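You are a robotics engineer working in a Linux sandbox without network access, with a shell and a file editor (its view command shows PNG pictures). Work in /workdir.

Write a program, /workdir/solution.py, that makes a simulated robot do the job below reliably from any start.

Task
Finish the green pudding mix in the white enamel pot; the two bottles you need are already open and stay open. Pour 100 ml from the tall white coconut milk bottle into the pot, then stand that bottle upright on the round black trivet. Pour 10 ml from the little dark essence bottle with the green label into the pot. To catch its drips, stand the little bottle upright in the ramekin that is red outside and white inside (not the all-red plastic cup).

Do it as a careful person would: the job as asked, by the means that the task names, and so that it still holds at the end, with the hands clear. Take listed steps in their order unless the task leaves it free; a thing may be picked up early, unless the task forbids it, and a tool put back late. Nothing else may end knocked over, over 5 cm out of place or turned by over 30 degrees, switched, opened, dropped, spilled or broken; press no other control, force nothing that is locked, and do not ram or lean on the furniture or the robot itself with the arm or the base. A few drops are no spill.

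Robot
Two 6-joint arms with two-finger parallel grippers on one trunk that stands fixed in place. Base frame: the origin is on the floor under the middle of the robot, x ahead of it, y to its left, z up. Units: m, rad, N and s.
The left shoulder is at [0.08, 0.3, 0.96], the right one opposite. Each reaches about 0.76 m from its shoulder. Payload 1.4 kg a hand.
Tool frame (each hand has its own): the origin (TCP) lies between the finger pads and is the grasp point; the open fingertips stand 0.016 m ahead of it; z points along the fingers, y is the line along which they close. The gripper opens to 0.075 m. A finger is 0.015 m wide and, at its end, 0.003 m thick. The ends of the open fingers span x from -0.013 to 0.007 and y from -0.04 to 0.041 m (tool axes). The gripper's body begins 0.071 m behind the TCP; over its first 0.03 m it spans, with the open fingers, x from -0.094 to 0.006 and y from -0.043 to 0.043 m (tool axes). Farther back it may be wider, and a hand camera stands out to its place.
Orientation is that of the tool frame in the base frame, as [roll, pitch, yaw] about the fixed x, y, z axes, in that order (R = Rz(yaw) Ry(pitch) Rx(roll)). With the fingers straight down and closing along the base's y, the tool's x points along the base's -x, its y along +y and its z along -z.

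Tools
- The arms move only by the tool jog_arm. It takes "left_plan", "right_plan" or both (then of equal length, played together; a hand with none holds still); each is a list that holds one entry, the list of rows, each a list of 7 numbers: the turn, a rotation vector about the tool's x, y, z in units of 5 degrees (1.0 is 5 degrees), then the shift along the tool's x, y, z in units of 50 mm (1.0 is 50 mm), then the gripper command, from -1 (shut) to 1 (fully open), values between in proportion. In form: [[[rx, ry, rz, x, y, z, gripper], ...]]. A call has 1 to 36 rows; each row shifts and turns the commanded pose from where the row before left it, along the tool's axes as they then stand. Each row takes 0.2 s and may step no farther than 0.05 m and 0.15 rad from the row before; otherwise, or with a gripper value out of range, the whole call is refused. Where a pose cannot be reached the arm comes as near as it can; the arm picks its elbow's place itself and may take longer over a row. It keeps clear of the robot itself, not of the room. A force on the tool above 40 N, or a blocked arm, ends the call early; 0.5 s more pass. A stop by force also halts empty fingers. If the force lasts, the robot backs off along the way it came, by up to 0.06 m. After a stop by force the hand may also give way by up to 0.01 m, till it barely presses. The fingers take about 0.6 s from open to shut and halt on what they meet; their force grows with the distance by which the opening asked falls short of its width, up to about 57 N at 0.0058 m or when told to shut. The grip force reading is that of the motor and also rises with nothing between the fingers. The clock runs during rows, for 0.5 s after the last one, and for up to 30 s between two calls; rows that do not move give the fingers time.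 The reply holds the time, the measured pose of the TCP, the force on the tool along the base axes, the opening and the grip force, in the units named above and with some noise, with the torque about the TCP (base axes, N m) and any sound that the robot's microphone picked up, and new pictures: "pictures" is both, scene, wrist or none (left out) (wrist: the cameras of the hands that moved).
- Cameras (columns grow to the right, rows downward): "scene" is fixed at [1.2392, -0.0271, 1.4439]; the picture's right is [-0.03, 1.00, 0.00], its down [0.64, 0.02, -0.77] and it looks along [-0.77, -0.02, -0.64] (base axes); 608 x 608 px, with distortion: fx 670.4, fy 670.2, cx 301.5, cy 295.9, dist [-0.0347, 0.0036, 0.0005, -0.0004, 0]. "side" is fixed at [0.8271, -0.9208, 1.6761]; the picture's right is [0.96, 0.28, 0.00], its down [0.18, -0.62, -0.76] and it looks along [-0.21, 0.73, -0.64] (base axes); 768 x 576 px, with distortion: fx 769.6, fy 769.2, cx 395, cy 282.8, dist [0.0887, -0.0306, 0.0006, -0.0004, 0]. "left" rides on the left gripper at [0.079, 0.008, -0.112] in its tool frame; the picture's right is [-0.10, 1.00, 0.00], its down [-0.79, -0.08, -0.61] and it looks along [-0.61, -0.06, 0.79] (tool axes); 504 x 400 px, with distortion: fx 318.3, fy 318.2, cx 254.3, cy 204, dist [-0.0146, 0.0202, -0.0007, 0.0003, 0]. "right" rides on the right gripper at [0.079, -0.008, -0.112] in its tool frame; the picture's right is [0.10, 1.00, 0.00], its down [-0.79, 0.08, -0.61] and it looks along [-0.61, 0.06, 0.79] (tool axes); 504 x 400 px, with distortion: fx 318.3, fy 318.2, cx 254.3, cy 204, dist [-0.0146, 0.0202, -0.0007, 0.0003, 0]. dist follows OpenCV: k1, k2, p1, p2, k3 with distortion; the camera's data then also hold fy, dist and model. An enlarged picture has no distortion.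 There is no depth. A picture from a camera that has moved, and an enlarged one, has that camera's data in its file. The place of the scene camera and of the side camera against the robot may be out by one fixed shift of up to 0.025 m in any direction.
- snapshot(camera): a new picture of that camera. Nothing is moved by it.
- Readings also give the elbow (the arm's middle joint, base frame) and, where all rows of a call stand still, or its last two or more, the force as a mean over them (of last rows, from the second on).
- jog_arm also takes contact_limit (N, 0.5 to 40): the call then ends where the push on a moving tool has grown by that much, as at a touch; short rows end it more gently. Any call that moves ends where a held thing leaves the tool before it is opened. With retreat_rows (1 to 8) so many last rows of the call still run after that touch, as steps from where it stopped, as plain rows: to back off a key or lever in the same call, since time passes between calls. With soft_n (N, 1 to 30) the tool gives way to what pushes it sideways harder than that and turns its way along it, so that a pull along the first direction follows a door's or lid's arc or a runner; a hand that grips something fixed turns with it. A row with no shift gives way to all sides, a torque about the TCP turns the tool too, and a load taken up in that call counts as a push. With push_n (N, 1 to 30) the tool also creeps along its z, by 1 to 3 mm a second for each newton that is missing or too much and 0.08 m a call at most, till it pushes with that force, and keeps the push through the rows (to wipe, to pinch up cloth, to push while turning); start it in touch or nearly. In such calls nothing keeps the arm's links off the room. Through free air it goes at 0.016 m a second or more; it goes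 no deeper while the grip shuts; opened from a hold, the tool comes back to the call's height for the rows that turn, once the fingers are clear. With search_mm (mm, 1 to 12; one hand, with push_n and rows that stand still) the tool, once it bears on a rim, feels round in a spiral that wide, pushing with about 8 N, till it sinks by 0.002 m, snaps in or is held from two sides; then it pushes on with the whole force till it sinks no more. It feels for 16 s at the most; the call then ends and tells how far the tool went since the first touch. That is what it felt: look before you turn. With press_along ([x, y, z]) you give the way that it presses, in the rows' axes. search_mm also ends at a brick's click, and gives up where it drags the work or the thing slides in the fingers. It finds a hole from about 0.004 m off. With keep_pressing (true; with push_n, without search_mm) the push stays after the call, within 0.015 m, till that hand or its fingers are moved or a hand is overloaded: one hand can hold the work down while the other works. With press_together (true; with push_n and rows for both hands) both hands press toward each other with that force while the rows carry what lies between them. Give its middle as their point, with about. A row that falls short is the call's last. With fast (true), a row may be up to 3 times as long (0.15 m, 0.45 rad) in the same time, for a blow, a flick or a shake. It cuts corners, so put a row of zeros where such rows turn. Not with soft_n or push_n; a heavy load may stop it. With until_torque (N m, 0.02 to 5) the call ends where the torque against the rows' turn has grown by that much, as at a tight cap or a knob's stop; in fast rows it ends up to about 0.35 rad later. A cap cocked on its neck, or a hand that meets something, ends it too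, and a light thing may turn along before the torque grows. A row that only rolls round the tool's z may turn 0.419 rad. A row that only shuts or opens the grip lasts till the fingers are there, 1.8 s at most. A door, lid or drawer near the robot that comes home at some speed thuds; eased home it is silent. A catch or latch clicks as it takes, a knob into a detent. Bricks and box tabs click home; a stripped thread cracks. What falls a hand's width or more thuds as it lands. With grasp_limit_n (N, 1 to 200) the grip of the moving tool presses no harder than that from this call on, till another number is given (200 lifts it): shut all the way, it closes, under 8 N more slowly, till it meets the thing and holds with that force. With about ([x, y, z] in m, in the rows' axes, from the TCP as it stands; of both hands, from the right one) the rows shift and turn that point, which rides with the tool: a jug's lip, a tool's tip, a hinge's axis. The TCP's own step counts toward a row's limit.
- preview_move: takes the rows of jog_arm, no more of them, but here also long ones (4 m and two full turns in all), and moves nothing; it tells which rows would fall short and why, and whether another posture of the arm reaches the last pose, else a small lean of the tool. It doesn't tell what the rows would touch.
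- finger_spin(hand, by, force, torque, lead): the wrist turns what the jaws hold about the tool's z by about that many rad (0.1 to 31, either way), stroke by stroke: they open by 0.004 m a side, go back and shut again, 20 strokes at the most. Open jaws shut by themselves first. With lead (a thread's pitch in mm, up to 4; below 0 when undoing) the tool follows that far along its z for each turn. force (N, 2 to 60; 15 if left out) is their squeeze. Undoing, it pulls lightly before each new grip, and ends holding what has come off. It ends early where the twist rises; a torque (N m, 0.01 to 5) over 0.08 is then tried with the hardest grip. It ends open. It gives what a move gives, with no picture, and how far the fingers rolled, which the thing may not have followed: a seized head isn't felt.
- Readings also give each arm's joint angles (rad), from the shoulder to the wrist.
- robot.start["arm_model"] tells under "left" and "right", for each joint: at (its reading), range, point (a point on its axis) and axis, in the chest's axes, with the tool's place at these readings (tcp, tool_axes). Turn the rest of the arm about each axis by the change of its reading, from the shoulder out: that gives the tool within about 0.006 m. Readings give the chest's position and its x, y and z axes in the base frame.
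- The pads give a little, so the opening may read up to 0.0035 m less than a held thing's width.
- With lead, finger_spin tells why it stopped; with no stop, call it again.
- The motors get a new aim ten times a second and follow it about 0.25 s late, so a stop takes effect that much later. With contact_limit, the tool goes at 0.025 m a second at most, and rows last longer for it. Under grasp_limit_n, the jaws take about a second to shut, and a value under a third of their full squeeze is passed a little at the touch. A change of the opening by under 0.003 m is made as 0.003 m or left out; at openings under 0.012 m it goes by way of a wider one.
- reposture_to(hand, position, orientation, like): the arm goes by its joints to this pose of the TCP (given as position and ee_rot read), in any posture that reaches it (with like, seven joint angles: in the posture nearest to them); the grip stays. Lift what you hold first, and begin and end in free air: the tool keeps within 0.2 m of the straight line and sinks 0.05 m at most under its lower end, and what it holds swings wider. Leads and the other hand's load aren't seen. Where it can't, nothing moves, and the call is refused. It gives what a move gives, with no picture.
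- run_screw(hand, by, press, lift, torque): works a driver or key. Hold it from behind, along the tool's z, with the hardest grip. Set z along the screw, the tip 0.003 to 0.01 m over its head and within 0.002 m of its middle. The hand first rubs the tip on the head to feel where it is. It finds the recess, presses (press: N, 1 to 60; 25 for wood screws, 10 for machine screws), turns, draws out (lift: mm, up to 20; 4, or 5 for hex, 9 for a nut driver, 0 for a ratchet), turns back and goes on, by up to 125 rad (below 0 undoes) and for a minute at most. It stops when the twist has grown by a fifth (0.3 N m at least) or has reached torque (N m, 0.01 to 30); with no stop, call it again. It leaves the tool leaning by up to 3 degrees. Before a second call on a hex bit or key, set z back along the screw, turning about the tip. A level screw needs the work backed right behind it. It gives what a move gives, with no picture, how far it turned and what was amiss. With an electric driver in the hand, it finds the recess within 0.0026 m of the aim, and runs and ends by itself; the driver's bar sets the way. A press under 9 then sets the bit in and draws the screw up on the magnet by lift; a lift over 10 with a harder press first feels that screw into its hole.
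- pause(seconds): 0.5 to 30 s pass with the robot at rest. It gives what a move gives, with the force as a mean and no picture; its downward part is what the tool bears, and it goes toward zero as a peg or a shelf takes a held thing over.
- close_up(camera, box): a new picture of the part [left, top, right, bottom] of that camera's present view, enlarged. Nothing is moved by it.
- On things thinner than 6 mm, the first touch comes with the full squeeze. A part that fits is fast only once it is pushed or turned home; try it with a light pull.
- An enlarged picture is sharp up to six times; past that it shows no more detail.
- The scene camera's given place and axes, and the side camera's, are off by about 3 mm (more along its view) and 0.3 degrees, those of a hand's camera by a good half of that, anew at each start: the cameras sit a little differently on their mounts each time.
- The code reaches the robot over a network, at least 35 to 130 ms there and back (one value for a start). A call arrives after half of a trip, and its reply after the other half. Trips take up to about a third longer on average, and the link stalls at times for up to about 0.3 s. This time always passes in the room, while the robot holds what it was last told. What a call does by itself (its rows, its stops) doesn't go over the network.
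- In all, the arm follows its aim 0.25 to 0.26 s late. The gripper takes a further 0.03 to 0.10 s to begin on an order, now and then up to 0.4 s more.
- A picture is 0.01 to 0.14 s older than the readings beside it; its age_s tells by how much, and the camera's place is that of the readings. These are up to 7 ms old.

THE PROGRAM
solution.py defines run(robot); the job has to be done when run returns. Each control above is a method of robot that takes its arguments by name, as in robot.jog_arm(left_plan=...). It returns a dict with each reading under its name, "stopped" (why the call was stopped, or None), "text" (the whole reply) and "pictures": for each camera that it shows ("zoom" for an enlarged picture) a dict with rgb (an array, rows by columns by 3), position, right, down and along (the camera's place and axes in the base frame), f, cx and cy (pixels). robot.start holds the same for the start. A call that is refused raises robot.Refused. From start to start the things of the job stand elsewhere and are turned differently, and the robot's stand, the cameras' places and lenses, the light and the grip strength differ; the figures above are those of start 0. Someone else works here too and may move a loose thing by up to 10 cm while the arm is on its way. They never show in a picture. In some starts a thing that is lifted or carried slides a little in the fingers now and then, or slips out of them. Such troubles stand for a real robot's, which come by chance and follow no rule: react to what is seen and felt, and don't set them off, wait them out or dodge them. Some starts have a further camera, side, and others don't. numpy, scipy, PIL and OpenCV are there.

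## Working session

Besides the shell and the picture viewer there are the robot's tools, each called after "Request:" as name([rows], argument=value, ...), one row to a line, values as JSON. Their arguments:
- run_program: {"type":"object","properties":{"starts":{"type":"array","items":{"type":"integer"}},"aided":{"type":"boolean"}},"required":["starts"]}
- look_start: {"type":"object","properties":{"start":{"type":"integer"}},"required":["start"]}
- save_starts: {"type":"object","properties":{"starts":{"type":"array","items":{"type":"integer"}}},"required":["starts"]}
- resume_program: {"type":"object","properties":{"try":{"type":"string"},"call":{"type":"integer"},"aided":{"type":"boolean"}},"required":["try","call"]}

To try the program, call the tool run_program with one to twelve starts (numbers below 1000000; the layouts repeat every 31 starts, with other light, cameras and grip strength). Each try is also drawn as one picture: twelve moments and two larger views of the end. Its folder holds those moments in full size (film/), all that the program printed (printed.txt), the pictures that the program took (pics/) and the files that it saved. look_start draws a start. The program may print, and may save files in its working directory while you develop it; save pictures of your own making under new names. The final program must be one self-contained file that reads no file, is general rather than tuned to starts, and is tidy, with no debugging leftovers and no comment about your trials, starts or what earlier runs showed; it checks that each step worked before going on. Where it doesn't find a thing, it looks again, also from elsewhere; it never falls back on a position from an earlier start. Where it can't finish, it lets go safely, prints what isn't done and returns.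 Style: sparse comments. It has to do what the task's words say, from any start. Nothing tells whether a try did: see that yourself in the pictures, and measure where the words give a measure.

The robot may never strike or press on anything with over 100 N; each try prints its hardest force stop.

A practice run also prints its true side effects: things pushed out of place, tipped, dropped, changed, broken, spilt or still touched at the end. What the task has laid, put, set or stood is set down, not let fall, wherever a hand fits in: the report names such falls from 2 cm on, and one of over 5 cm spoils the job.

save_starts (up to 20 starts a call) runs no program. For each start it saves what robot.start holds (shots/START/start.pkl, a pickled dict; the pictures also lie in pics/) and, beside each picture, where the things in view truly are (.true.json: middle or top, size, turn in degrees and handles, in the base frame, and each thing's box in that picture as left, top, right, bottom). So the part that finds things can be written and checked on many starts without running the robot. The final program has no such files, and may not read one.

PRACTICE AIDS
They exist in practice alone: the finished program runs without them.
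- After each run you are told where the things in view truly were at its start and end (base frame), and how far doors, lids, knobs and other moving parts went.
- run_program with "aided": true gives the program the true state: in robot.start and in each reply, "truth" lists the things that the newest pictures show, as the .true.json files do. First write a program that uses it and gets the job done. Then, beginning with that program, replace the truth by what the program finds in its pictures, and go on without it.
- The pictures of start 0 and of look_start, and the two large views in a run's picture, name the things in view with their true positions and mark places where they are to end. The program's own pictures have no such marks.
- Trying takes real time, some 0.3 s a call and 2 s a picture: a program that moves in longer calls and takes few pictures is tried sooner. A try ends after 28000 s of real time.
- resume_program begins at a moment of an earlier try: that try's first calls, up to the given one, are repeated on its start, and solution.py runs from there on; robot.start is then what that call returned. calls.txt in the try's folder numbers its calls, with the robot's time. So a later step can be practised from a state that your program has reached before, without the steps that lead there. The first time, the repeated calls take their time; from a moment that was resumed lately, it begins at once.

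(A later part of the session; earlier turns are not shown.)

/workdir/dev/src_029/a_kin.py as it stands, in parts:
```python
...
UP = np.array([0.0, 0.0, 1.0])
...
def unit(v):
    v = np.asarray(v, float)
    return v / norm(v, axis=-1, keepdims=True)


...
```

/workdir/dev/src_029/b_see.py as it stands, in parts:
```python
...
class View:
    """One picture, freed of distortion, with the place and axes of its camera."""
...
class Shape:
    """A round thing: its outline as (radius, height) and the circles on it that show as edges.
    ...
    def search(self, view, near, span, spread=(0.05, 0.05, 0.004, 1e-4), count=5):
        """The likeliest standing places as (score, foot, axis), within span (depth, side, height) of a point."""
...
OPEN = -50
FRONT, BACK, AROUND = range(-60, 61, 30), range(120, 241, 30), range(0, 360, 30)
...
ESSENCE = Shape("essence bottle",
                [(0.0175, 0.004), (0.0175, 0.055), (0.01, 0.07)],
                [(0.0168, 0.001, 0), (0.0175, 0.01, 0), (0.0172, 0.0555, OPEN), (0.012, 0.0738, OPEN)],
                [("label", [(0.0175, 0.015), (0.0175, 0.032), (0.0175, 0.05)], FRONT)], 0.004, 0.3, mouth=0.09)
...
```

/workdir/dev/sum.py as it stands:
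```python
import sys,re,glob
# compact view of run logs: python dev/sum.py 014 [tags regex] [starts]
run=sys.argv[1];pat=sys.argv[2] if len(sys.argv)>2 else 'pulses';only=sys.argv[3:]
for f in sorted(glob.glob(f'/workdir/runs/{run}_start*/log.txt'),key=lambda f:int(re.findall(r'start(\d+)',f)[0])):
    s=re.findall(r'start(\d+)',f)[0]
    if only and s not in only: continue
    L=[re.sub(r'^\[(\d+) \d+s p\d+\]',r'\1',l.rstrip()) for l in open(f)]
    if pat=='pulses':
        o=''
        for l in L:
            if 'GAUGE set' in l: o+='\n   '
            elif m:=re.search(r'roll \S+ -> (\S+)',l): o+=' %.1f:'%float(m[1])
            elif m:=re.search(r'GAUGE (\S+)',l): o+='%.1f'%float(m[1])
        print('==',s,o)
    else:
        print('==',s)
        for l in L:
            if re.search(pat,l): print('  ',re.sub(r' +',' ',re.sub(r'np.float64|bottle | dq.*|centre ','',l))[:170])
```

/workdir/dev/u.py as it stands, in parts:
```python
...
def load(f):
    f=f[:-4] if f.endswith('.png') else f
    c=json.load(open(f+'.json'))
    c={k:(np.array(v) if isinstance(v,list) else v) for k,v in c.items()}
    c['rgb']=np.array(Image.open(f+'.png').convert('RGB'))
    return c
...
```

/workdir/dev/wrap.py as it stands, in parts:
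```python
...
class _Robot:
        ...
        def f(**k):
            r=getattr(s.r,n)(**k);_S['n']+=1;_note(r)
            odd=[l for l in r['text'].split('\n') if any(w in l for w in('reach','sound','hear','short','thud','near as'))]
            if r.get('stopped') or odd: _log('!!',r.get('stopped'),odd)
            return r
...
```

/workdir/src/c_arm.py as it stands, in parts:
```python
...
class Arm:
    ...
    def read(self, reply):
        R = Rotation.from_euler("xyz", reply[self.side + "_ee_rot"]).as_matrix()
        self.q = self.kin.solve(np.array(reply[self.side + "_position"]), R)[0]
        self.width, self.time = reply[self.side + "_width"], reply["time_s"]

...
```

```bash
cd /workdir && sed -n '175,500p' runs/030_start83/log.txt | grep -v "follow\|window\|cand\|find\|inspect" | cut -c1-150 | awk '!/track/ || ++n%3==0' | head -120; ls runs/030_start83/pics | wc -l; ls runs/030_start60/pics | tail -22 | tr '\n' ' '
```

```text
[115 151s p85] choose ('right', 44, 0.046)
[121 159s p90] look essence bottle True score 0.58 tool [ 48.7  -4.2 175. ] err [-0.2 -4.7 -4.8] bias [ 0.6 -0.3 -0.4]
[121 159s p90] align essence bottle [-0.2 -4.7 -4.8]
[121 159s p90] choose ('right', 44, 0.046)
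[124 164s p91] look essence bottle True score 0.36 tool [30.3 -0.7 88.6] err [ 3.5 -3.5 -6.4] bias [ 0.9 -0.7 -0.1]
[126 167s p92] look essence bottle True score 0.28 tool [34.2  4.  40.8] err [ 1.3 -1.2 -5.3] bias [ 0.2 -0.9 -0.6]
[128 169s p93] look essence bottle True score 0.31 tool [31.6 -1.1 39.8] err [ 3.8 -0.8 -4.8] bias [ 0.3 -1.3 -0.3]
[128 169s p93] align essence bottle [ 3.8 -0.8 -4.8]
[130 173s p93] opening 0.0 0.0338
[131 174s p94] grasp True (np.float64(44.0), array([46.1,  7.8]))
[132 174s p95] held grasp essence bottle centre err(tool) [ -9.2   3.2 -11.8] tilt 0 0.2 w 0.0338
[134 178s p96] weigh 0.023 [ 2.5 -6.6 -9.5  2.3  7.   4.6]
[135 178s p97] held lifted essence bottle centre err(tool) [ -9.1   4.2 -11.4] tilt 0 0.3 w 0.0338
[136 178s p98] pour plan [ 0.641  1.186  0.837 -0.261  1.935 -0.986] cost 0.64 hidden 0.47 mouth [ -0.  -28.  190.9]
[144 186s p103] GAUGE set 2
[145 191s p103] roll 79.3 -> 79.39
[147 197s p104] track esse True [-0.7  0.4 -0.3  0.1  0.2] match 0.80
[149 197s p106] GAUGE -0.07 +- 0.24
[150 202s p106] roll 81.5 -> 81.44
[154 207s p109] GAUGE -0.28 +- 0.19
[155 213s p109] roll 83.4 -> 83.66
[159 218s p112] GAUGE -0.07 +- 0.18
[160 224s p112] roll 85.8 -> 85.95
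[162 230s p113] track esse True [ 1.9  0.6 -1.7 -0.3  0.2] match 0.81
[164 230s p115] GAUGE 3.25 +- 0.25
[165 230s p116] held poured essence bottle centre err(tool) [ -9.6  -1.5 -16.8] tilt 61 62.4 w 0.0338
[167 235s p117] held hover essence bottle centre err(tool) [ -9.9   5.4 -10.6] tilt 2 0.4 w 0.0338
[174 246s p119] opening 0.045500000000000006 0.0459
[176 249s p119] set_down True droop -4.8
[176 249s p119] PUT BACK
[179 249s p122] refine essence bottle err [ 5.2 -1.9  0. ]
[179 249s p122] choose ('right', 44, 0.046)
[182 255s p124] look essence bottle True score 0.55 tool [ 44.2   3.7 177.6] err [ 3.1 -2.  -4.8] bias [ 1.2 -1.9 -0.7]
[182 255s p124] align essence bottle [ 3.1 -2.  -4.8]
[182 255s p124] choose ('right', 44, 0.046)
[185 260s p125] look essence bottle True score 0.45 tool [33.3 -1.9 82.8] err [ 3.1 -3.8 -4.1] bias [ 1.4 -1.7 -0.3]
[187 263s p126] look essence bottle True score 0.45 tool [30.3  4.8 41.7] err [ 1.  -0.4 -4.2] bias [ 0.6 -2.  -0.8]
[189 265s p127] look essence bottle True score 0.42 tool [32.8 -0.5 39.2] err [ 1.4 -0.  -4.1] bias [ 0.4 -2.1 -0.9]
[189 265s p127] align essence bottle [ 1.4 -0.  -4.1]
[191 268s p127] opening 0.0 0.034
[192 269s p128] grasp True (np.float64(43.8), array([47. ,  6.8]))
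[193 269s p129] held grasp essence bottle centre err(tool) [ -9.7   3.1 -10.3] tilt 1 0.1 w 0.034
[195 273s p130] track esse True [-0.3 -0.   0.1 -0.  -0.2] match 0.98
[195 273s p130] weigh 0.071 [ 3.2 -3.8 -5.8  0.8  4.4  1.6]
[196 273s p131] held lifted essence bottle centre err(tool) [-10.    5.2 -10.5] tilt 1 1.0 w 0.034
[197 273s p132] pour plan [ 0.487  1.186  0.825 -0.345  1.539  1.002] cost 0.75 hidden 0.09 mouth [ 23.  -25.9 212.6]
[205 282s p137] GAUGE set 3
[206 288s p137] roll 81.0 -> 81.19
[211 293s p141] GAUGE -0.14 +- 0.19
[212 298s p141] roll 83.3 -> 83.18
[214 304s p142] track esse True [ 1.3  0.7 -1.9 -0.3  1. ] match 0.97
[217 304s p145] GAUGE -0.01 +- 0.17
[218 304s p146] held poured essence bottle centre err(tool) [ -6.5   7.6 -15.3] tilt 63 63.0 w 0.034
[220 309s p147] held hover essence bottle centre err(tool) [-9.9  3.5 -9.1] tilt 1 0.3 w 0.034
[227 320s p149] opening 0.045500000000000006 0.0459
[229 323s p149] set_down True droop -4.1
[229 323s p149] PUT BACK
[232 323s p152] refine essence bottle err [ 3.1 -1.2  0. ]
[232 323s p152] choose ('right', 44, 0.046)
[235 329s p154] look essence bottle True score 0.51 tool [ 44.9   4.1 185.1] err [ 5.2  2.9 -9. ] bias [ 0.9 -2.1 -0.6]
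[235 329s p154] align essence bottle [ 5.2  2.9 -9. ]
[235 329s p154] choose ('right', 44, 0.046)
[237 333s p155] look essence bottle True score 0.42 tool [35.7 -0.9 79.9] err [ 4.1 -1.3 -5.1] bias [ 1.2 -1.9 -0.2]
[239 336s p156] look essence bottle True score 0.40 tool [34.9  1.9 38.9] err [ 2.1  0.4 -4. ] bias [ 0.7 -2.2 -0.7]
[239 336s p156] align essence bottle [ 2.1  0.4 -4. ]
[242 340s p156] opening 0.0 0.034
[243 341s p157] grasp True (np.float64(43.6), array([51.8,  2.8]))
[244 341s p158] held grasp essence bottle centre err(tool) [ -9.3   2.8 -10.6] tilt 1 0.2 w 0.034
[246 346s p159] track esse True [ 1.   0.1 -0.8 -0.   0.3] match 0.99
[246 346s p159] weigh 0.081 [-0.3 -0.4 -7.   1.4  0.6 -0.3]
[247 346s p160] held lifted essence bottle centre err(tool) [-10.3   4.8  -9.7] tilt 1 0.5 w 0.034
[248 346s p161] pour plan [ 0.524  1.191  0.839 -0.393  1.704  0.97 ] cost 0.78 hidden 0.17 mouth [ 22.6 -23.1 210.4]
[256 355s p166] GAUGE set 3
[257 360s p166] roll 81.0 -> 80.64
[262 365s p170] GAUGE 0.08 +- 0.19
[263 370s p170] roll 82.7 -> 82.80
[265 376s p171] track esse True [ 0.9  0.5 -1.1  0.3  0. ] match 0.98
[268 376s p174] GAUGE 0.08 +- 0.23
[269 381s p174] roll 84.9 -> 84.92
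[274 387s p178] GAUGE 0.04 +- 0.19
[275 392s p178] roll 87.3 -> 87.13
[280 398s p182] GAUGE 1.36 +- 0.17
[281 404s p182] roll 88.8 -> 89.20
[283 409s p183] track esse True [ 0.6  0.6 -1.2  0.6 -0.1] match 0.97
[286 409s p186] GAUGE 2.36 +- 0.17
[287 415s p186] roll 90.6 -> 90.58
[292 421s p190] GAUGE 3.98 +- 0.17
[293 427s p190] roll 91.4 -> 91.68
[298 432s p194] GAUGE 5.46 +- 0.20
[299 438s p194] roll 92.0 -> 92.01
[301 444s p195] track esse True [ 0.4  0.5 -0.9  0.3 -0.2] match 0.98
[304 444s p198] GAUGE 5.93 +- 0.20
[305 450s p198] roll 92.2 -> 92.19
[310 456s p202] GAUGE 6.10 +- 0.18
[311 462s p202] roll 92.4 -> 92.36
[316 468s p206] GAUGE 6.27 +- 0.21
[317 468s p207] held poured essence bottle centre err(tool) [ -8.6   7.1 -16.5] tilt 64 62.3 w 0.034
[319 468s p209] refine ramekin err [ 6.5 -0.8  0. ]
[321 474s p210] held hover essence bottle centre err(tool) [-11.1   5.2 -11. ] tilt 1 0.4 w 0.034
[323 475s p212] track esse True [ 0.9  0.4 -1.2  0.4  0.6] match 0.97
[330 487s p213] opening 0.045500000000000006 0.0459
[332 490s p213] set_down True droop -4.0
[333 491s p214] look essence bottle True score 0.47 tool [ 52.9  -1.3 135.9] err [ 0.1 -4.6 -5.6] bias [-0.2 -1.4  0.1]
434
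236_zoom.json 236_zoom.png 237_scene.json 237_scene.png 238_zoom.json 238_zoom.png 239_zoom.json 239_zoom.png 240_scene.json 240_scene.png 241_zoom.json 241_zoom.png 242_zoom.json 242_zoom.png 243_zoom.json 243_zoom.png 245_left.json 245_left.png 246_left.json 246_left.png 248_zoom.json 248_zoom.png 
```

```bash
cd /workdir && ls runs/030_start83/pics/*scene.png | tr '\n' ' ' | sed 's#runs/030_start83/pics/##g'; ls runs/030_start83/film; python dev/sum.py 030 'pour plan' 83
```

```text
000_scene.png 004_scene.png 007_scene.png 015_scene.png 016_scene.png 020_scene.png 034_scene.png 037_scene.png 038_scene.png 044_scene.png 096_scene.png 097_scene.png 101_scene.png 102_scene.png 116_scene.png 117_scene.png 118_scene.png 122_scene.png 126_scene.png 137_scene.png 153_scene.png 156_scene.png 157_scene.png 162_scene.png 190_scene.png 192_scene.png 203_scene.png 204_scene.png 207_scene.png 220_scene.png 223_scene.png 224_scene.png 229_scene.png 246_scene.png 248_scene.png 258_scene.png 259_scene.png 262_scene.png 272_scene.png 275_scene.png 276_scene.png 281_scene.png 350_scene.png 351_scene.png 354_scene.png 355_scene.png 368_scene.png 369_scene.png 370_scene.png 00_0s.png
01_37s.png
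02_100s.png
03_139s.png
04_231s.png
05_253s.png
06_309s.png
07_346s.png
08_443s.png
09_469s.png
10_496s.png
11_498s.png
== 83
   34 pour plan [ 0.551 1.181 0.637 0.192 1.942 -0.993] cost 0.40 hidden 0.26 mouth [ 11.2 -32.4 225. ]
   136 pour plan [ 0.641 1.186 0.837 -0.261 1.935 -0.986] cost 0.64 hidden 0.47 mouth [ -0. -28. 190.9]
   197 pour plan [ 0.487 1.186 0.825 -0.345 1.539 1.002] cost 0.75 hidden 0.09 mouth [ 23. -25.9 212.6]
   248 pour plan [ 0.524 1.191 0.839 -0.393 1.704 0.97 ] cost 0.78 hidden 0.17 mouth [ 22.6 -23.1 210.4]
```

View /workdir/runs/030_start83/film.png

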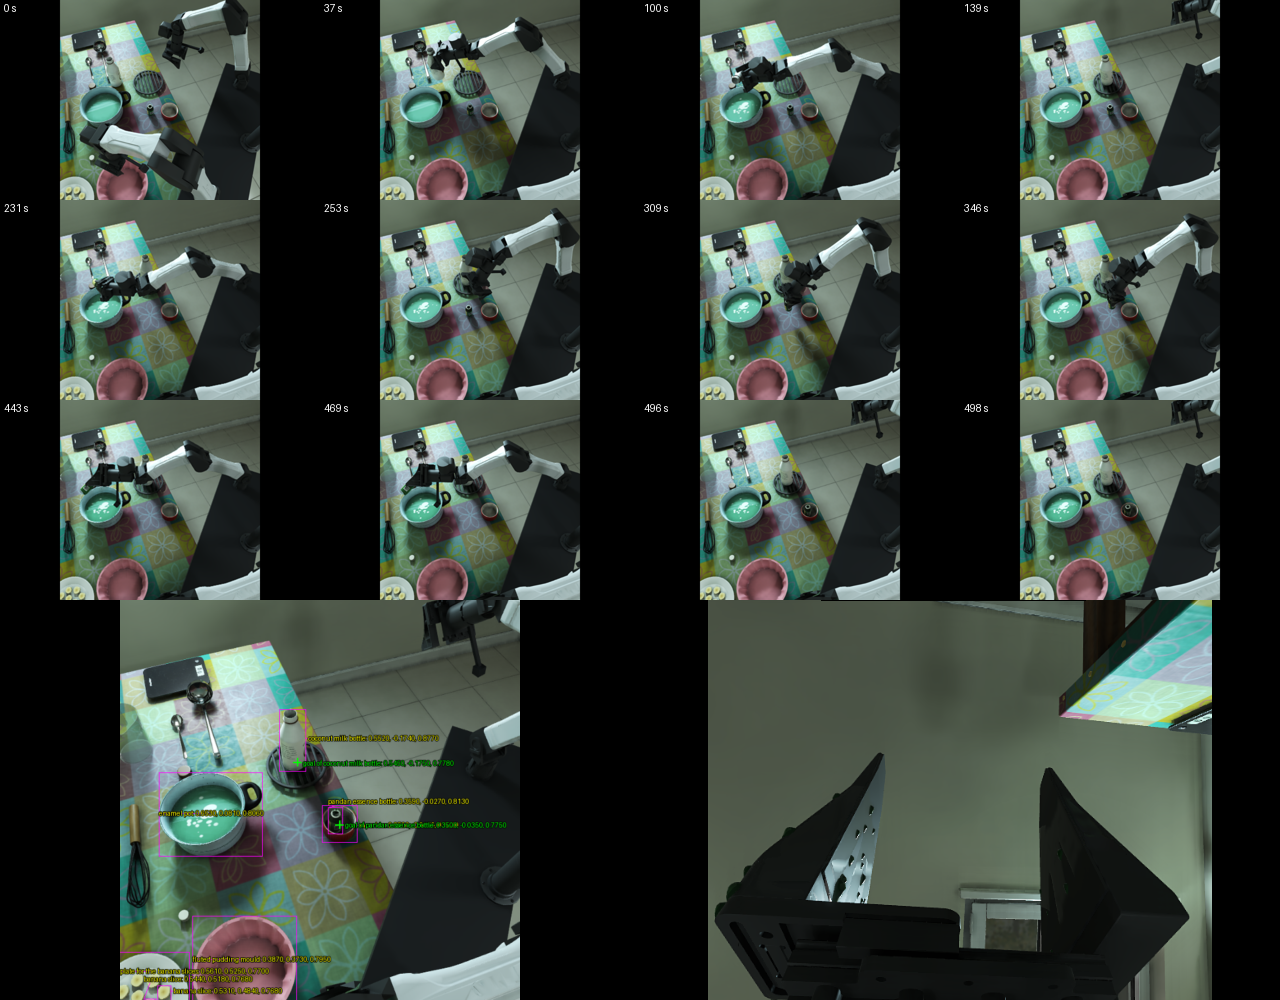

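```bash
cd /workdir && cat > dev/o1.py <<'E'
import re,glob,sys,numpy as np
rows=[]
for d in sorted(sum((glob.glob(f'/workdir/runs/{r}_start*') for r in sys.argv[1:]),[])):
    try: L=open(d+'/log.txt').read().split('\n')
    except: continue
    g=None;x=np.zeros(3);kind=None;last=0;dip=0;cur=[]
    for l in L:
        if 'grasp True' in l:
            n=[float(v) for v in re.findall(r'-?\d+\.?\d*',l.split('True')[1].replace('float64',''))];g=np.array(n[:3]);x=np.zeros(3);kind='e' if g[1]<70 else 'm'
        m=re.search(r'track \w+ True \[(.*?)\]',l)
        if m: x=np.array(m.group(1).split(),float)[:3]
        m=re.search(r'pour plan \[(.*?)\]',l)
        if m: q=np.array(m.group(1).split(),float);dip=np.degrees(q[1:4].sum()-np.pi/2);last=0
        m=re.search(r'GAUGE (-?[\d.]+) \+',l)
        if m and kind=='e':
            a=float(m.group(1));gain=a-last;last=a
            if gain>.5:
                G=g+x;Lm=(90-G[1]);X=-Lm*np.cos(np.radians(G[0]));Z=G[2]-Lm*np.sin(np.radians(G[0]))
                cur.append((Z-np.interp(X,[-75,-53,-34,-16],[-48,-37,-21,-1]),dip,*G))
    if cur:
        c=min(cur);rows.append((c[0]+10*np.tan(np.radians(c[1])),d.split('/')[-1],c))
for r in sorted(rows): print('%5.1f %-12s over %5.1f pourdip %4.0f grip %.0f %.0f %.0f'%(r[0],r[1],*r[2]))
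E
python dev/o1.py 019 025 026 028 029 030 | awk 'NR<=26 || NR%6==0'
```

```text
-10.8 030_start83  over -11.4 pourdip    4 grip 44 52 2
 -1.6 026_start40  over  -6.9 pourdip   28 grip 36 59 0
 -1.2 029_start52  over  -3.1 pourdip   11 grip 39 40 4
 -0.7 029_start73  over  -3.9 pourdip   18 grip 37 40 0
  0.0 030_start88  over  -2.1 pourdip   12 grip 36 45 1
  0.1 030_start82  over  -1.6 pourdip    9 grip 38 44 4
  1.6 028_start11  over  -1.6 pourdip   18 grip 38 40 4
  2.7 019_start19  over  -1.5 pourdip   22 grip 38 48 5
  2.8 030_start106 over   0.6 pourdip   12 grip 35 40 2
  4.2 019_start20  over  -2.6 pourdip   34 grip 38 50 4
  4.2 028_start0   over   2.9 pourdip    7 grip 40 40 10
  4.4 030_start75  over   2.9 pourdip    9 grip 33 43 3
  4.7 030_start44  over   1.8 pourdip   16 grip 34 39 3
  4.8 029_start55  over   2.4 pourdip   13 grip 34 41 3
  4.8 029_start77  over   1.3 pourdip   19 grip 39 39 8
  5.1 029_start67  over   2.6 pourdip   14 grip 34 38 3
  5.2 029_start70  over   0.4 pourdip   26 grip 37 41 4
  5.6 019_start18  over   2.8 pourdip   16 grip 35 48 6
  5.8 030_start104 over   2.9 pourdip   16 grip 33 41 3
  5.9 030_start45  over   4.3 pourdip    9 grip 34 39 5
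  5.9 029_start54  over   1.0 pourdip   26 grip 33 42 1
  6.1 028_start34  over   2.9 pourdip   18 grip 36 41 6
  6.6 029_start72  over   3.0 pourdip   20 grip 35 39 4
  6.6 030_start98  over   4.6 pourdip   11 grip 35 36 5
  7.1 029_start64  over   1.7 pourdip   28 grip 34 41 2
  7.5 030_start46  over   3.1 pourdip   24 grip 33 41 3
  8.0 025_start24  over   6.1 pourdip   11 grip 35 43 8
  8.9 025_start30  over   7.1 pourdip   10 grip 34 45 8
  9.8 025_start14  over   7.9 pourdip   11 grip 30 49 6
 10.6 026_start31  over   9.7 pourdip    5 grip 31 46 8
 11.6 026_start33  over   9.2 pourdip   14 grip 30 47 7
 14.1 019_start2   over  11.2 pourdip   16 grip 30 44 8
```

```bash
cd /workdir && cat dev/mont.py; python - <<'E'
from PIL import Image,ImageDraw
import numpy as np
names='026_start40 029_start52 029_start73 030_start88 030_start82 028_start11 019_start19 030_start106 028_start0'.split()
W=Image.new('RGB',(1500,900))
for i,n in enumerate(names):
    im=Image.open(f'/workdir/runs/{n}/film.png').convert('RGB').crop((708,700,1212,1000))
    a=np.array(im).astype(float);a=255*(a/255)**0.5
    im=Image.fromarray(a.astype('uint8'));ImageDraw.Draw(im).text((5,5),n,fill='yellow');W.paste(im,(i%3*500,i//3*300))
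W.save('dev/m.png')
E
```

```text
import sys
from PIL import Image, ImageDraw
def mont(files,out,cols,w=None,labels=None):
    ims=[Image.open(f).convert('RGB') if isinstance(f,str) else Image.fromarray(f) for f in files]
    if w: ims=[i.resize((w,int(i.height*w/i.width)),Image.LANCZOS) for i in ims]
    W=max(i.width for i in ims);H=max(i.height for i in ims)
    rows=(len(ims)+cols-1)//cols
    m=Image.new('RGB',(W*cols,H*rows))
    for k,i in enumerate(ims):
        lab=labels[k] if labels else (files[k].split('/')[-1][:-4] if isinstance(files[k],str) else str(k))
        ImageDraw.Draw(i).text((3,3),str(lab),fill=(255,255,0))
        m.paste(i,((k%cols)*W,(k//cols)*H))
    m.save(out)
if __name__=='__main__':
    mont(sys.argv[3:],'/workdir/dev/m.png',int(sys.argv[1]),int(sys.argv[2]) or None)
```

View /workdir/dev/m.png

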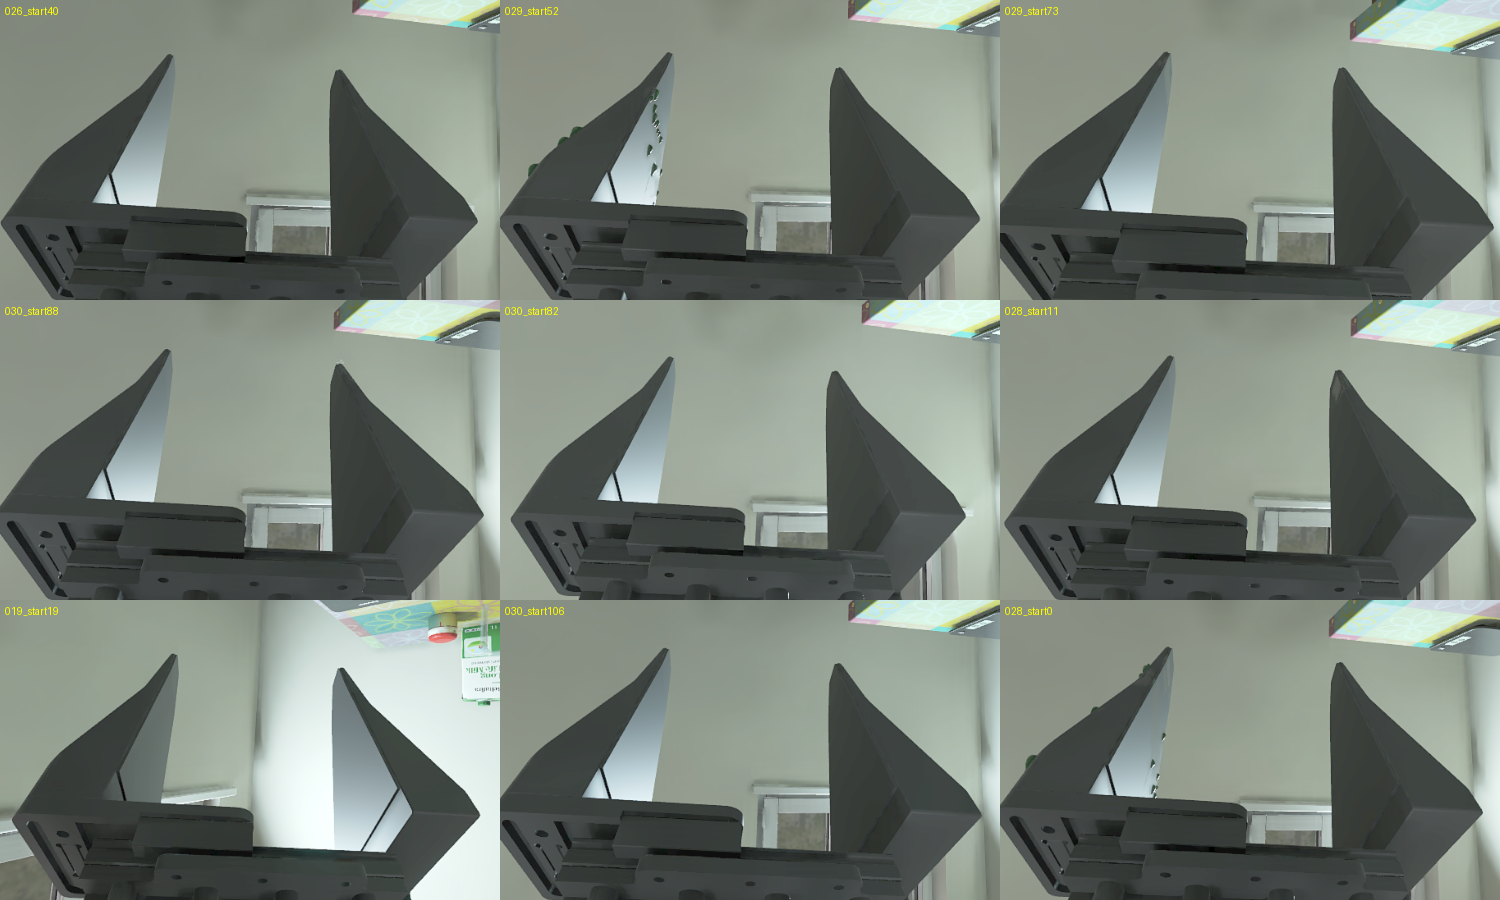

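```bash
cd /workdir && python dev/o1.py 019 025 026 028 029 030 > dev/o1.out; python - <<'E'
from PIL import Image,ImageDraw
import numpy as np,glob
L=open('/workdir/dev/o1.out').read().split('\n')[1:25]
W=Image.new('RGB',(1512,1260))
for i,l in enumerate(L):
    n=l.split()[1];f=sorted(glob.glob(f'/workdir/runs/{n}/pics/*left.png')+glob.glob(f'/workdir/runs/{n}/pics/*right.png'))[-1]
    im=Image.open(f).convert('RGB').crop((0,120,504,400)).resize((378,210),Image.LANCZOS)
    a=np.array(im).astype(float);a=255*(a/255)**0.5
    im=Image.fromarray(a.astype('uint8'));d=ImageDraw.Draw(im);d.rectangle((0,0,378,14),fill='black');d.text((2,2),' '.join(l.split()),fill='yellow');W.paste(im,(i%4*378,i//4*210))
W.save('dev/m.png')
E
```

```text
(no output)
```

View /workdir/dev/m.png

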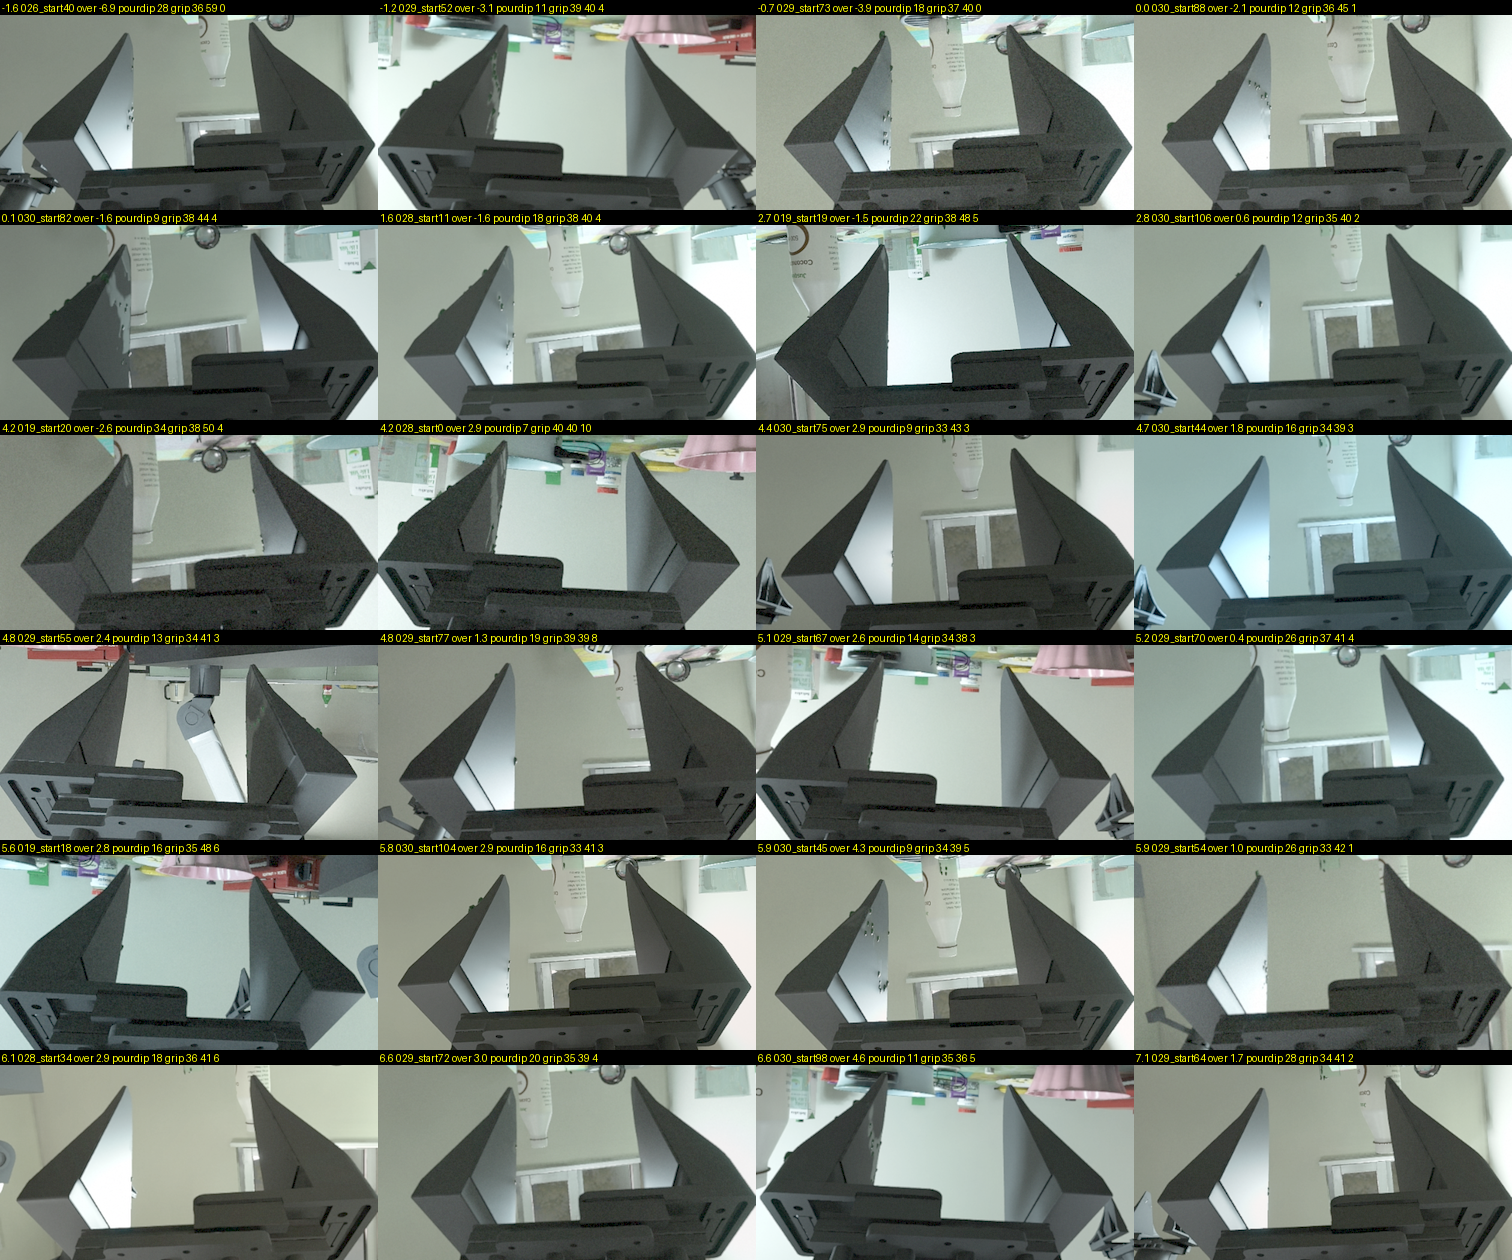

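```bash
cd /workdir && wc -l dev/o1.out; python - <<'E'
from PIL import Image,ImageDraw
import numpy as np,glob
L=[l for l in open('/workdir/dev/o1.out').read().split('\n') if l][30:]
L=[L[i] for i in np.linspace(0,len(L)-1,24).round().astype(int)]
W=Image.new('RGB',(1512,1260))
for i,l in enumerate(L):
    n=l.split()[1];f=sorted(glob.glob(f'/workdir/runs/{n}/pics/*left.png')+glob.glob(f'/workdir/runs/{n}/pics/*right.png'))[-1]
    im=Image.open(f).convert('RGB').crop((0,120,504,400)).resize((378,210),Image.LANCZOS)
    a=np.array(im).astype(float);a=255*(a/255)**0.5
    im=Image.fromarray(a.astype('uint8'));d=ImageDraw.Draw(im);d.rectangle((0,0,378,14),fill='black');d.text((2,2),' '.join(l.split()),fill='yellow');W.paste(im,(i%4*378,i//4*210))
W.save('dev/m.png')
E
```

```text
64 dev/o1.out
```

View /workdir/dev/m.png

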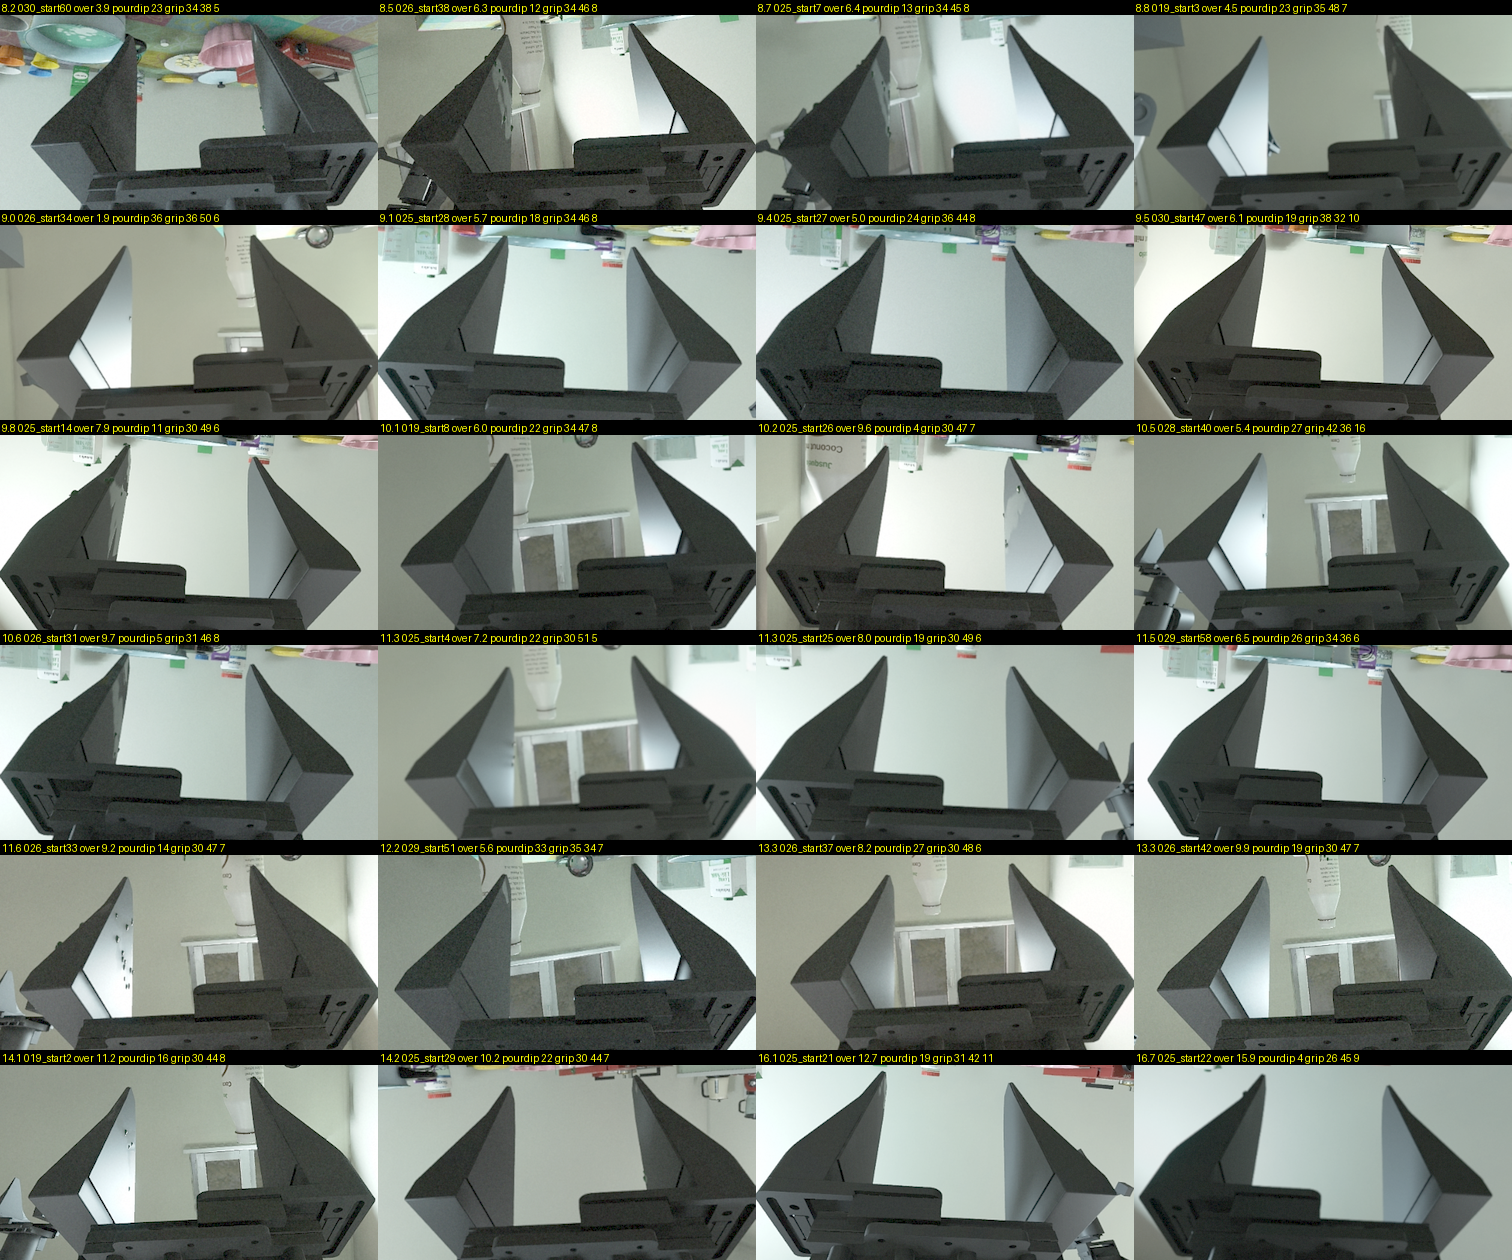

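```bash
cd /workdir; ls runs/030_start60/pics | grep png | tail -22 | tr '\n' ' '; cd runs/030_start60/pics; python ../../../dev/mont.py 3 480 $(ls *left.png | tail -3 | head -1) $(ls *zoom.png | tail -9 | head -1) $(ls *left.png | tail -1); cd /workdir; for r in 019 025 026 028 029 030; do for d in runs/${r}_*; do awk '/set_down True/{n++} n>=1&&/set_down True/{f=1} f&&/look essence/{a=$7" "$9; f=0} /stands/{s=$5" "$7} /inspect essence/{i=$0} END{printf "%s/%s ", a, s}' $d/log.txt; done; echo; done
```

```text
215_scene.png 216_scene.png 217_left.png 219_left.png 227_left.png 230_scene.png 231_zoom.png 232_zoom.png 233_scene.png 234_scene.png 235_zoom.png 236_zoom.png 237_scene.png 238_zoom.png 239_zoom.png 240_scene.png 241_zoom.png 242_zoom.png 243_zoom.png 245_left.png 246_left.png 248_zoom.png True 0.23/True True True 0.41/True True True 0.27/True True True 0.27/True True True 0.33/True True True 0.27/True True True 0.29/True True True 0.29/True True True 0.24/True True False 0.20/True True True 0.22/True True False 0.16/True True 
True 0.31/True True True 0.38/True True True 0.37/True True True 0.21/True True True 0.34/True True True 0.32/True True True 0.27/True True True 0.29/True True True 0.20/True False True 0.33/True True True 0.22/True True True 0.30/True True 
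True 0.33/True True True 0.27/True True True 0.26/True True True 0.35/True True False 0.17/True True True 0.26/True True True 0.24/True True True 0.29/True True True 0.57/True True True 0.29/True True True 0.21/True True False 0.19/True True 
True 0.29/True True True 0.21/True True True 0.25/True True True 0.24/True True True 0.30/True True True 0.21/True True 
True 0.28/True True True 0.29/True True True 0.22/True True True 0.22/True True True 0.25/True True True 0.21/True True True 0.22/True True True 0.22/True True True 0.27/True True True 0.30/True True / True 0.32/True True 
True 0.22/True True False 0.18/True True False 0.16/True True True 0.22/True True True 0.24/True True True 0.33/True True False 0.18/False False False 0.17/True True True 0.26/True True True 0.47/True True False 0.19/True True True 0.27/True True 
```

View /workdir/dev/m.png

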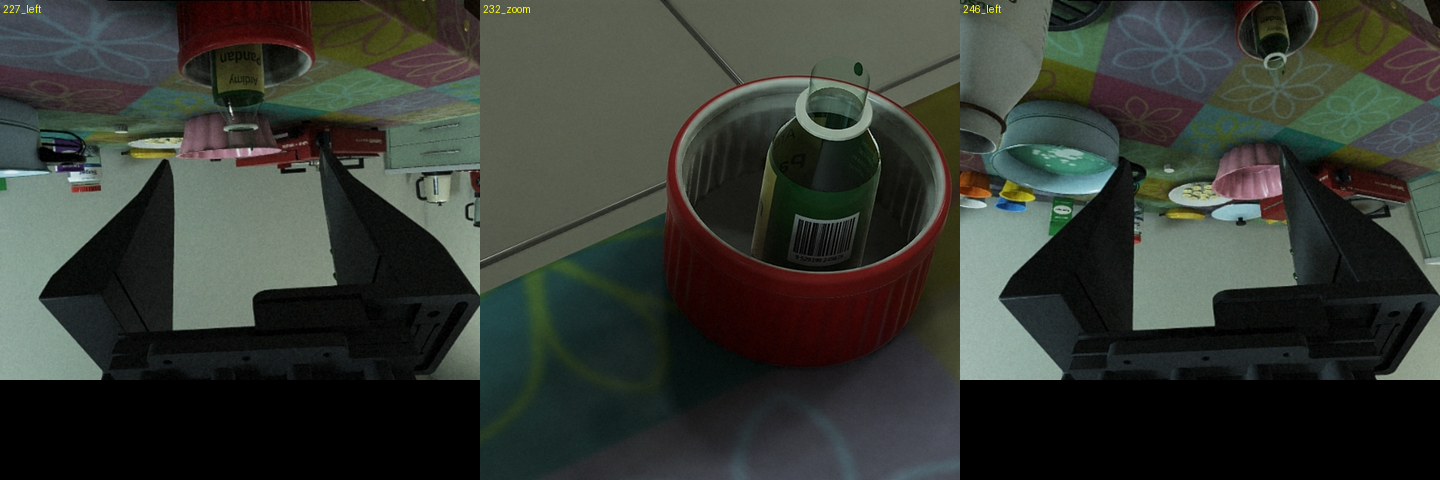

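```bash
cd /workdir && sed -n 1,40p dev/v.py; ls runs/030_start60/ ; cat runs/030_start60/pics/227_left.json | head -c 600; tail -5 runs/030_start60/calls.txt | cut -c1-200
```

```text
exec(open('/workdir/dev/u.py').read())
exec(open('/workdir/src/b_see.py').read())
NAMES={'coconut milk bottle':MILK,'pandan essence bottle':ESSENCE,'enamel pot':POT,'ramekin':RAMEKIN,'trivet':TRIVET}
def foot_of(t):
    p=np.array(t['centre'],float);p[2]=0.76
    if t['name']=='enamel pot': p+=0.024*np.array([np.cos(rad(t['yaw'])),np.sin(rad(t['yaw'])),0])
    return p
def feet(s):
    T=truths(s)
    if 'trivet' not in T: T={**truths(s+31),**T} if os.path.exists(f'/workdir/shots/{s+31}') else T
    return {NAMES[n]:foot_of(t) for n,t in T.items() if n in NAMES}
def overlay(view,fits,k=2,crop=None,gamma=0.8):
    im=cv2.resize((255*(view.rgb/255)**gamma).astype(np.uint8),None,fx=k,fy=k,interpolation=cv2.INTER_CUBIC)
    for sh,foot,axis in fits:
        uv,n,seen,shown=sh.contour(view,foot,axis)
        for p in uv[shown]: cv2.circle(im,tuple(int(v) for v in ((p+0.5)*k-0.5)*16),26,(255,0,255),-1,cv2.LINE_AA,4)
    if crop:
        uv=(fits[0][0].contour(view,*fits[0][1:])[0]*k);a=np.maximum(0,uv.min(0)-crop).astype(int);b=(uv.max(0)+crop).astype(int)
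        im=im[a[1]:b[1],a[0]:b[0]]
    return im
def grid(L,cols,size,out='dev/m.png',labels=None):
    T=[]
    for i,im in enumerate(L):
        k=size/max(im.shape[:2]) if im.size else 1
        im=cv2.resize(im,None,fx=k,fy=k,interpolation=cv2.INTER_AREA if k<1 else cv2.INTER_CUBIC) if im.size else np.zeros((1,1,3),np.uint8)
        im=np.ascontiguousarray(np.pad(im[:size,:size],((0,max(0,size-im.shape[0])),(0,max(0,size-im.shape[1])),(0,0))))
        if labels: cv2.putText(im,str(labels[i]),(2,13),0,0.45,(255,255,0))
        T.append(im)
    while len(T)%cols: T.append(0*T[0])
    Image.fromarray(np.vstack([np.hstack(T[i:i+cols]) for i in range(0,len(T),cols)])).save(out)
def local(v,sh,f,w=0.045,step=0.003,sigma=1.5):
    g=np.arange(-w,w,step);G=f+np.stack(np.meshgrid(g,g,[0]),-1).reshape(-1,3)
    return G[sh.edge_score(v,G,UP,sigma).argmax()]
calls.txt
film
film.png
log.txt
pics
printed.txt
solution.py
windows.pkl
{"position": [0.3451, 0.2808, 0.8793], "right": [0.1619, 0.9773, 0.1371], "down": [-0.0705, -0.1271, 0.9894], "along": [0.9843, -0.1699, 0.0483], "f": 318.3, "cx": 254.3, "cy": 204.0, "fy": 318.2, "dist": [-0.0146, 0.0202, -0.0007, 0.0003, 0], "model": "radial", "age_s": 0.04}217 328.7 s jog_arm
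218 329.5 s jog_arm
219 330.8 s jog_arm
220 334.6 s jog_arm
221 334.6 s close_up
```

```bash
cd /workdir && cat > dev/t1.py <<'E'
exec(open('/workdir/dev/v.py').read())
import re,json
TOP=Shape("essence bottle",[(0.0175,0.032),(0.0175,0.055),(0.01,0.07)],[(0.0172,0.0555,OPEN),(0.012,0.0738,OPEN)],
          [("label",[(0.0175,0.04),(0.0175,0.05)],FRONT)],0.003,0.3)
out=[]
for d in sorted(sum((glob.glob(f'/workdir/runs/{r}_start*') for r in ('026','029','030')),[])):
    L=open(d+'/log.txt').read().split('\n')
    k=[i for i,l in enumerate(L) if 'set_down True' in l]
    if len(k)<2 or 'look essence' not in L[k[-1]+1]: continue
    fs=sorted(glob.glob(d+'/pics/*left.png')+glob.glob(d+'/pics/*right.png'));f=fs[-3 if d.endswith('60') else -1]
    j=json.load(open(f[:-3]+'json'));j['rgb']=np.array(Image.open(f).convert('RGB'));v=View(j)
    e=[l for l in L[k[-1]:] if 'essence bottle True [' in l or 'essence bottle False [' in l]
    if not e: continue
    p=np.array(re.search(r'\[([^\[\]]*)\] err',e[0]).group(1).split(),float)
    v.free[215:]=0
    sp=(0.03,0.03,0.02,0.08);r=[]
    for sh in (ESSENCE,TOP):
        h=sh.search(v,p,(0.025,0.025,0.025),sp);r.append(h[0][0] if h else 0)
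    side=np.cross(UP,unit((p-v.eye)*[1,1,0]))
    for s in (-1,1):
        h=TOP.search(v,p+s*0.07*side,(0.02,0.02,0.015),sp);r.append(h[0][0] if h else 0)
    out.append(r);print(d[-11:],np.round(r,2),end=' | ',flush=True)
print(np.percentile(out,[0,10,50,90,100],axis=0).round(2))
E
python dev/t1.py 2>&1 | tail -8
```

```text
026_start31 [0.32 0.39 0.27 0.17] | 026_start32 [0.25 0.4  0.09 0.04] | 026_start33 [0.24 0.4  0.02 0.08] | 026_start34 [0.34 0.44 0.   0.07] | 026_start35 [0.16 0.26 0.09 0.11] | 026_start36 [0.2  0.29 0.14 0.09] | 026_start37 [0.22 0.32 0.06 0.06] | 026_start38 [0.22 0.36 0.07 0.08] | 026_start40 [0.28 0.23 0.04 0.1 ] | 026_start41 [0.21 0.24 0.06 0.08] | 026_start42 [0.17 0.35 0.1  0.13] | 029_start51 [0.23 0.43 0.15 0.13] | 029_start52 [0.33 0.47 0.11 0.08] | 029_start54 [0.23 0.43 0.03 0.07] | 029_start55 [0.21 0.36 0.09 0.05] | 029_start58 [0.22 0.26 0.14 0.11] | 029_start64 [0.21 0.34 0.02 0.09] | 029_start67 [0.2  0.33 0.11 0.06] | 029_start70 [0.2  0.28 0.1  0.13] | 029_start72 [0.22 0.24 0.07 0.15] | 029_start73 [0.3  0.37 0.08 0.08] | 029_start77 [0.32 0.54 0.01 0.09] | 30_start104 [0.23 0.35 0.1  0.12] | 30_start106 [0.15 0.25 0.01 0.07] | 030_start44 [0.15 0.25 0.02 0.08] | 030_start45 [0.21 0.39 0.05 0.09] | 030_start46 [0.24 0.49 0.02 0.08] | 030_start47 [0.31 0.51 0.11 0.1 ] | 030_start60 [0.16 0.23 0.08 0.08] | 030_start75 [0.14 0.18 0.01 0.09] | 030_start82 [0.26 0.43 0.14 0.12] | 030_start83 [0.45 0.54 0.15 0.08] | 030_start88 [0.17 0.32 0.01 0.07] | 030_start98 [0.24 0.42 0.2  0.07] | [[0.14 0.18 0.   0.04]
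 [0.16 0.24 0.01 0.06]
 [0.22 0.35 0.08 0.08]
 [0.32 0.48 0.15 0.13]
 [0.45 0.54 0.27 0.17]]
```

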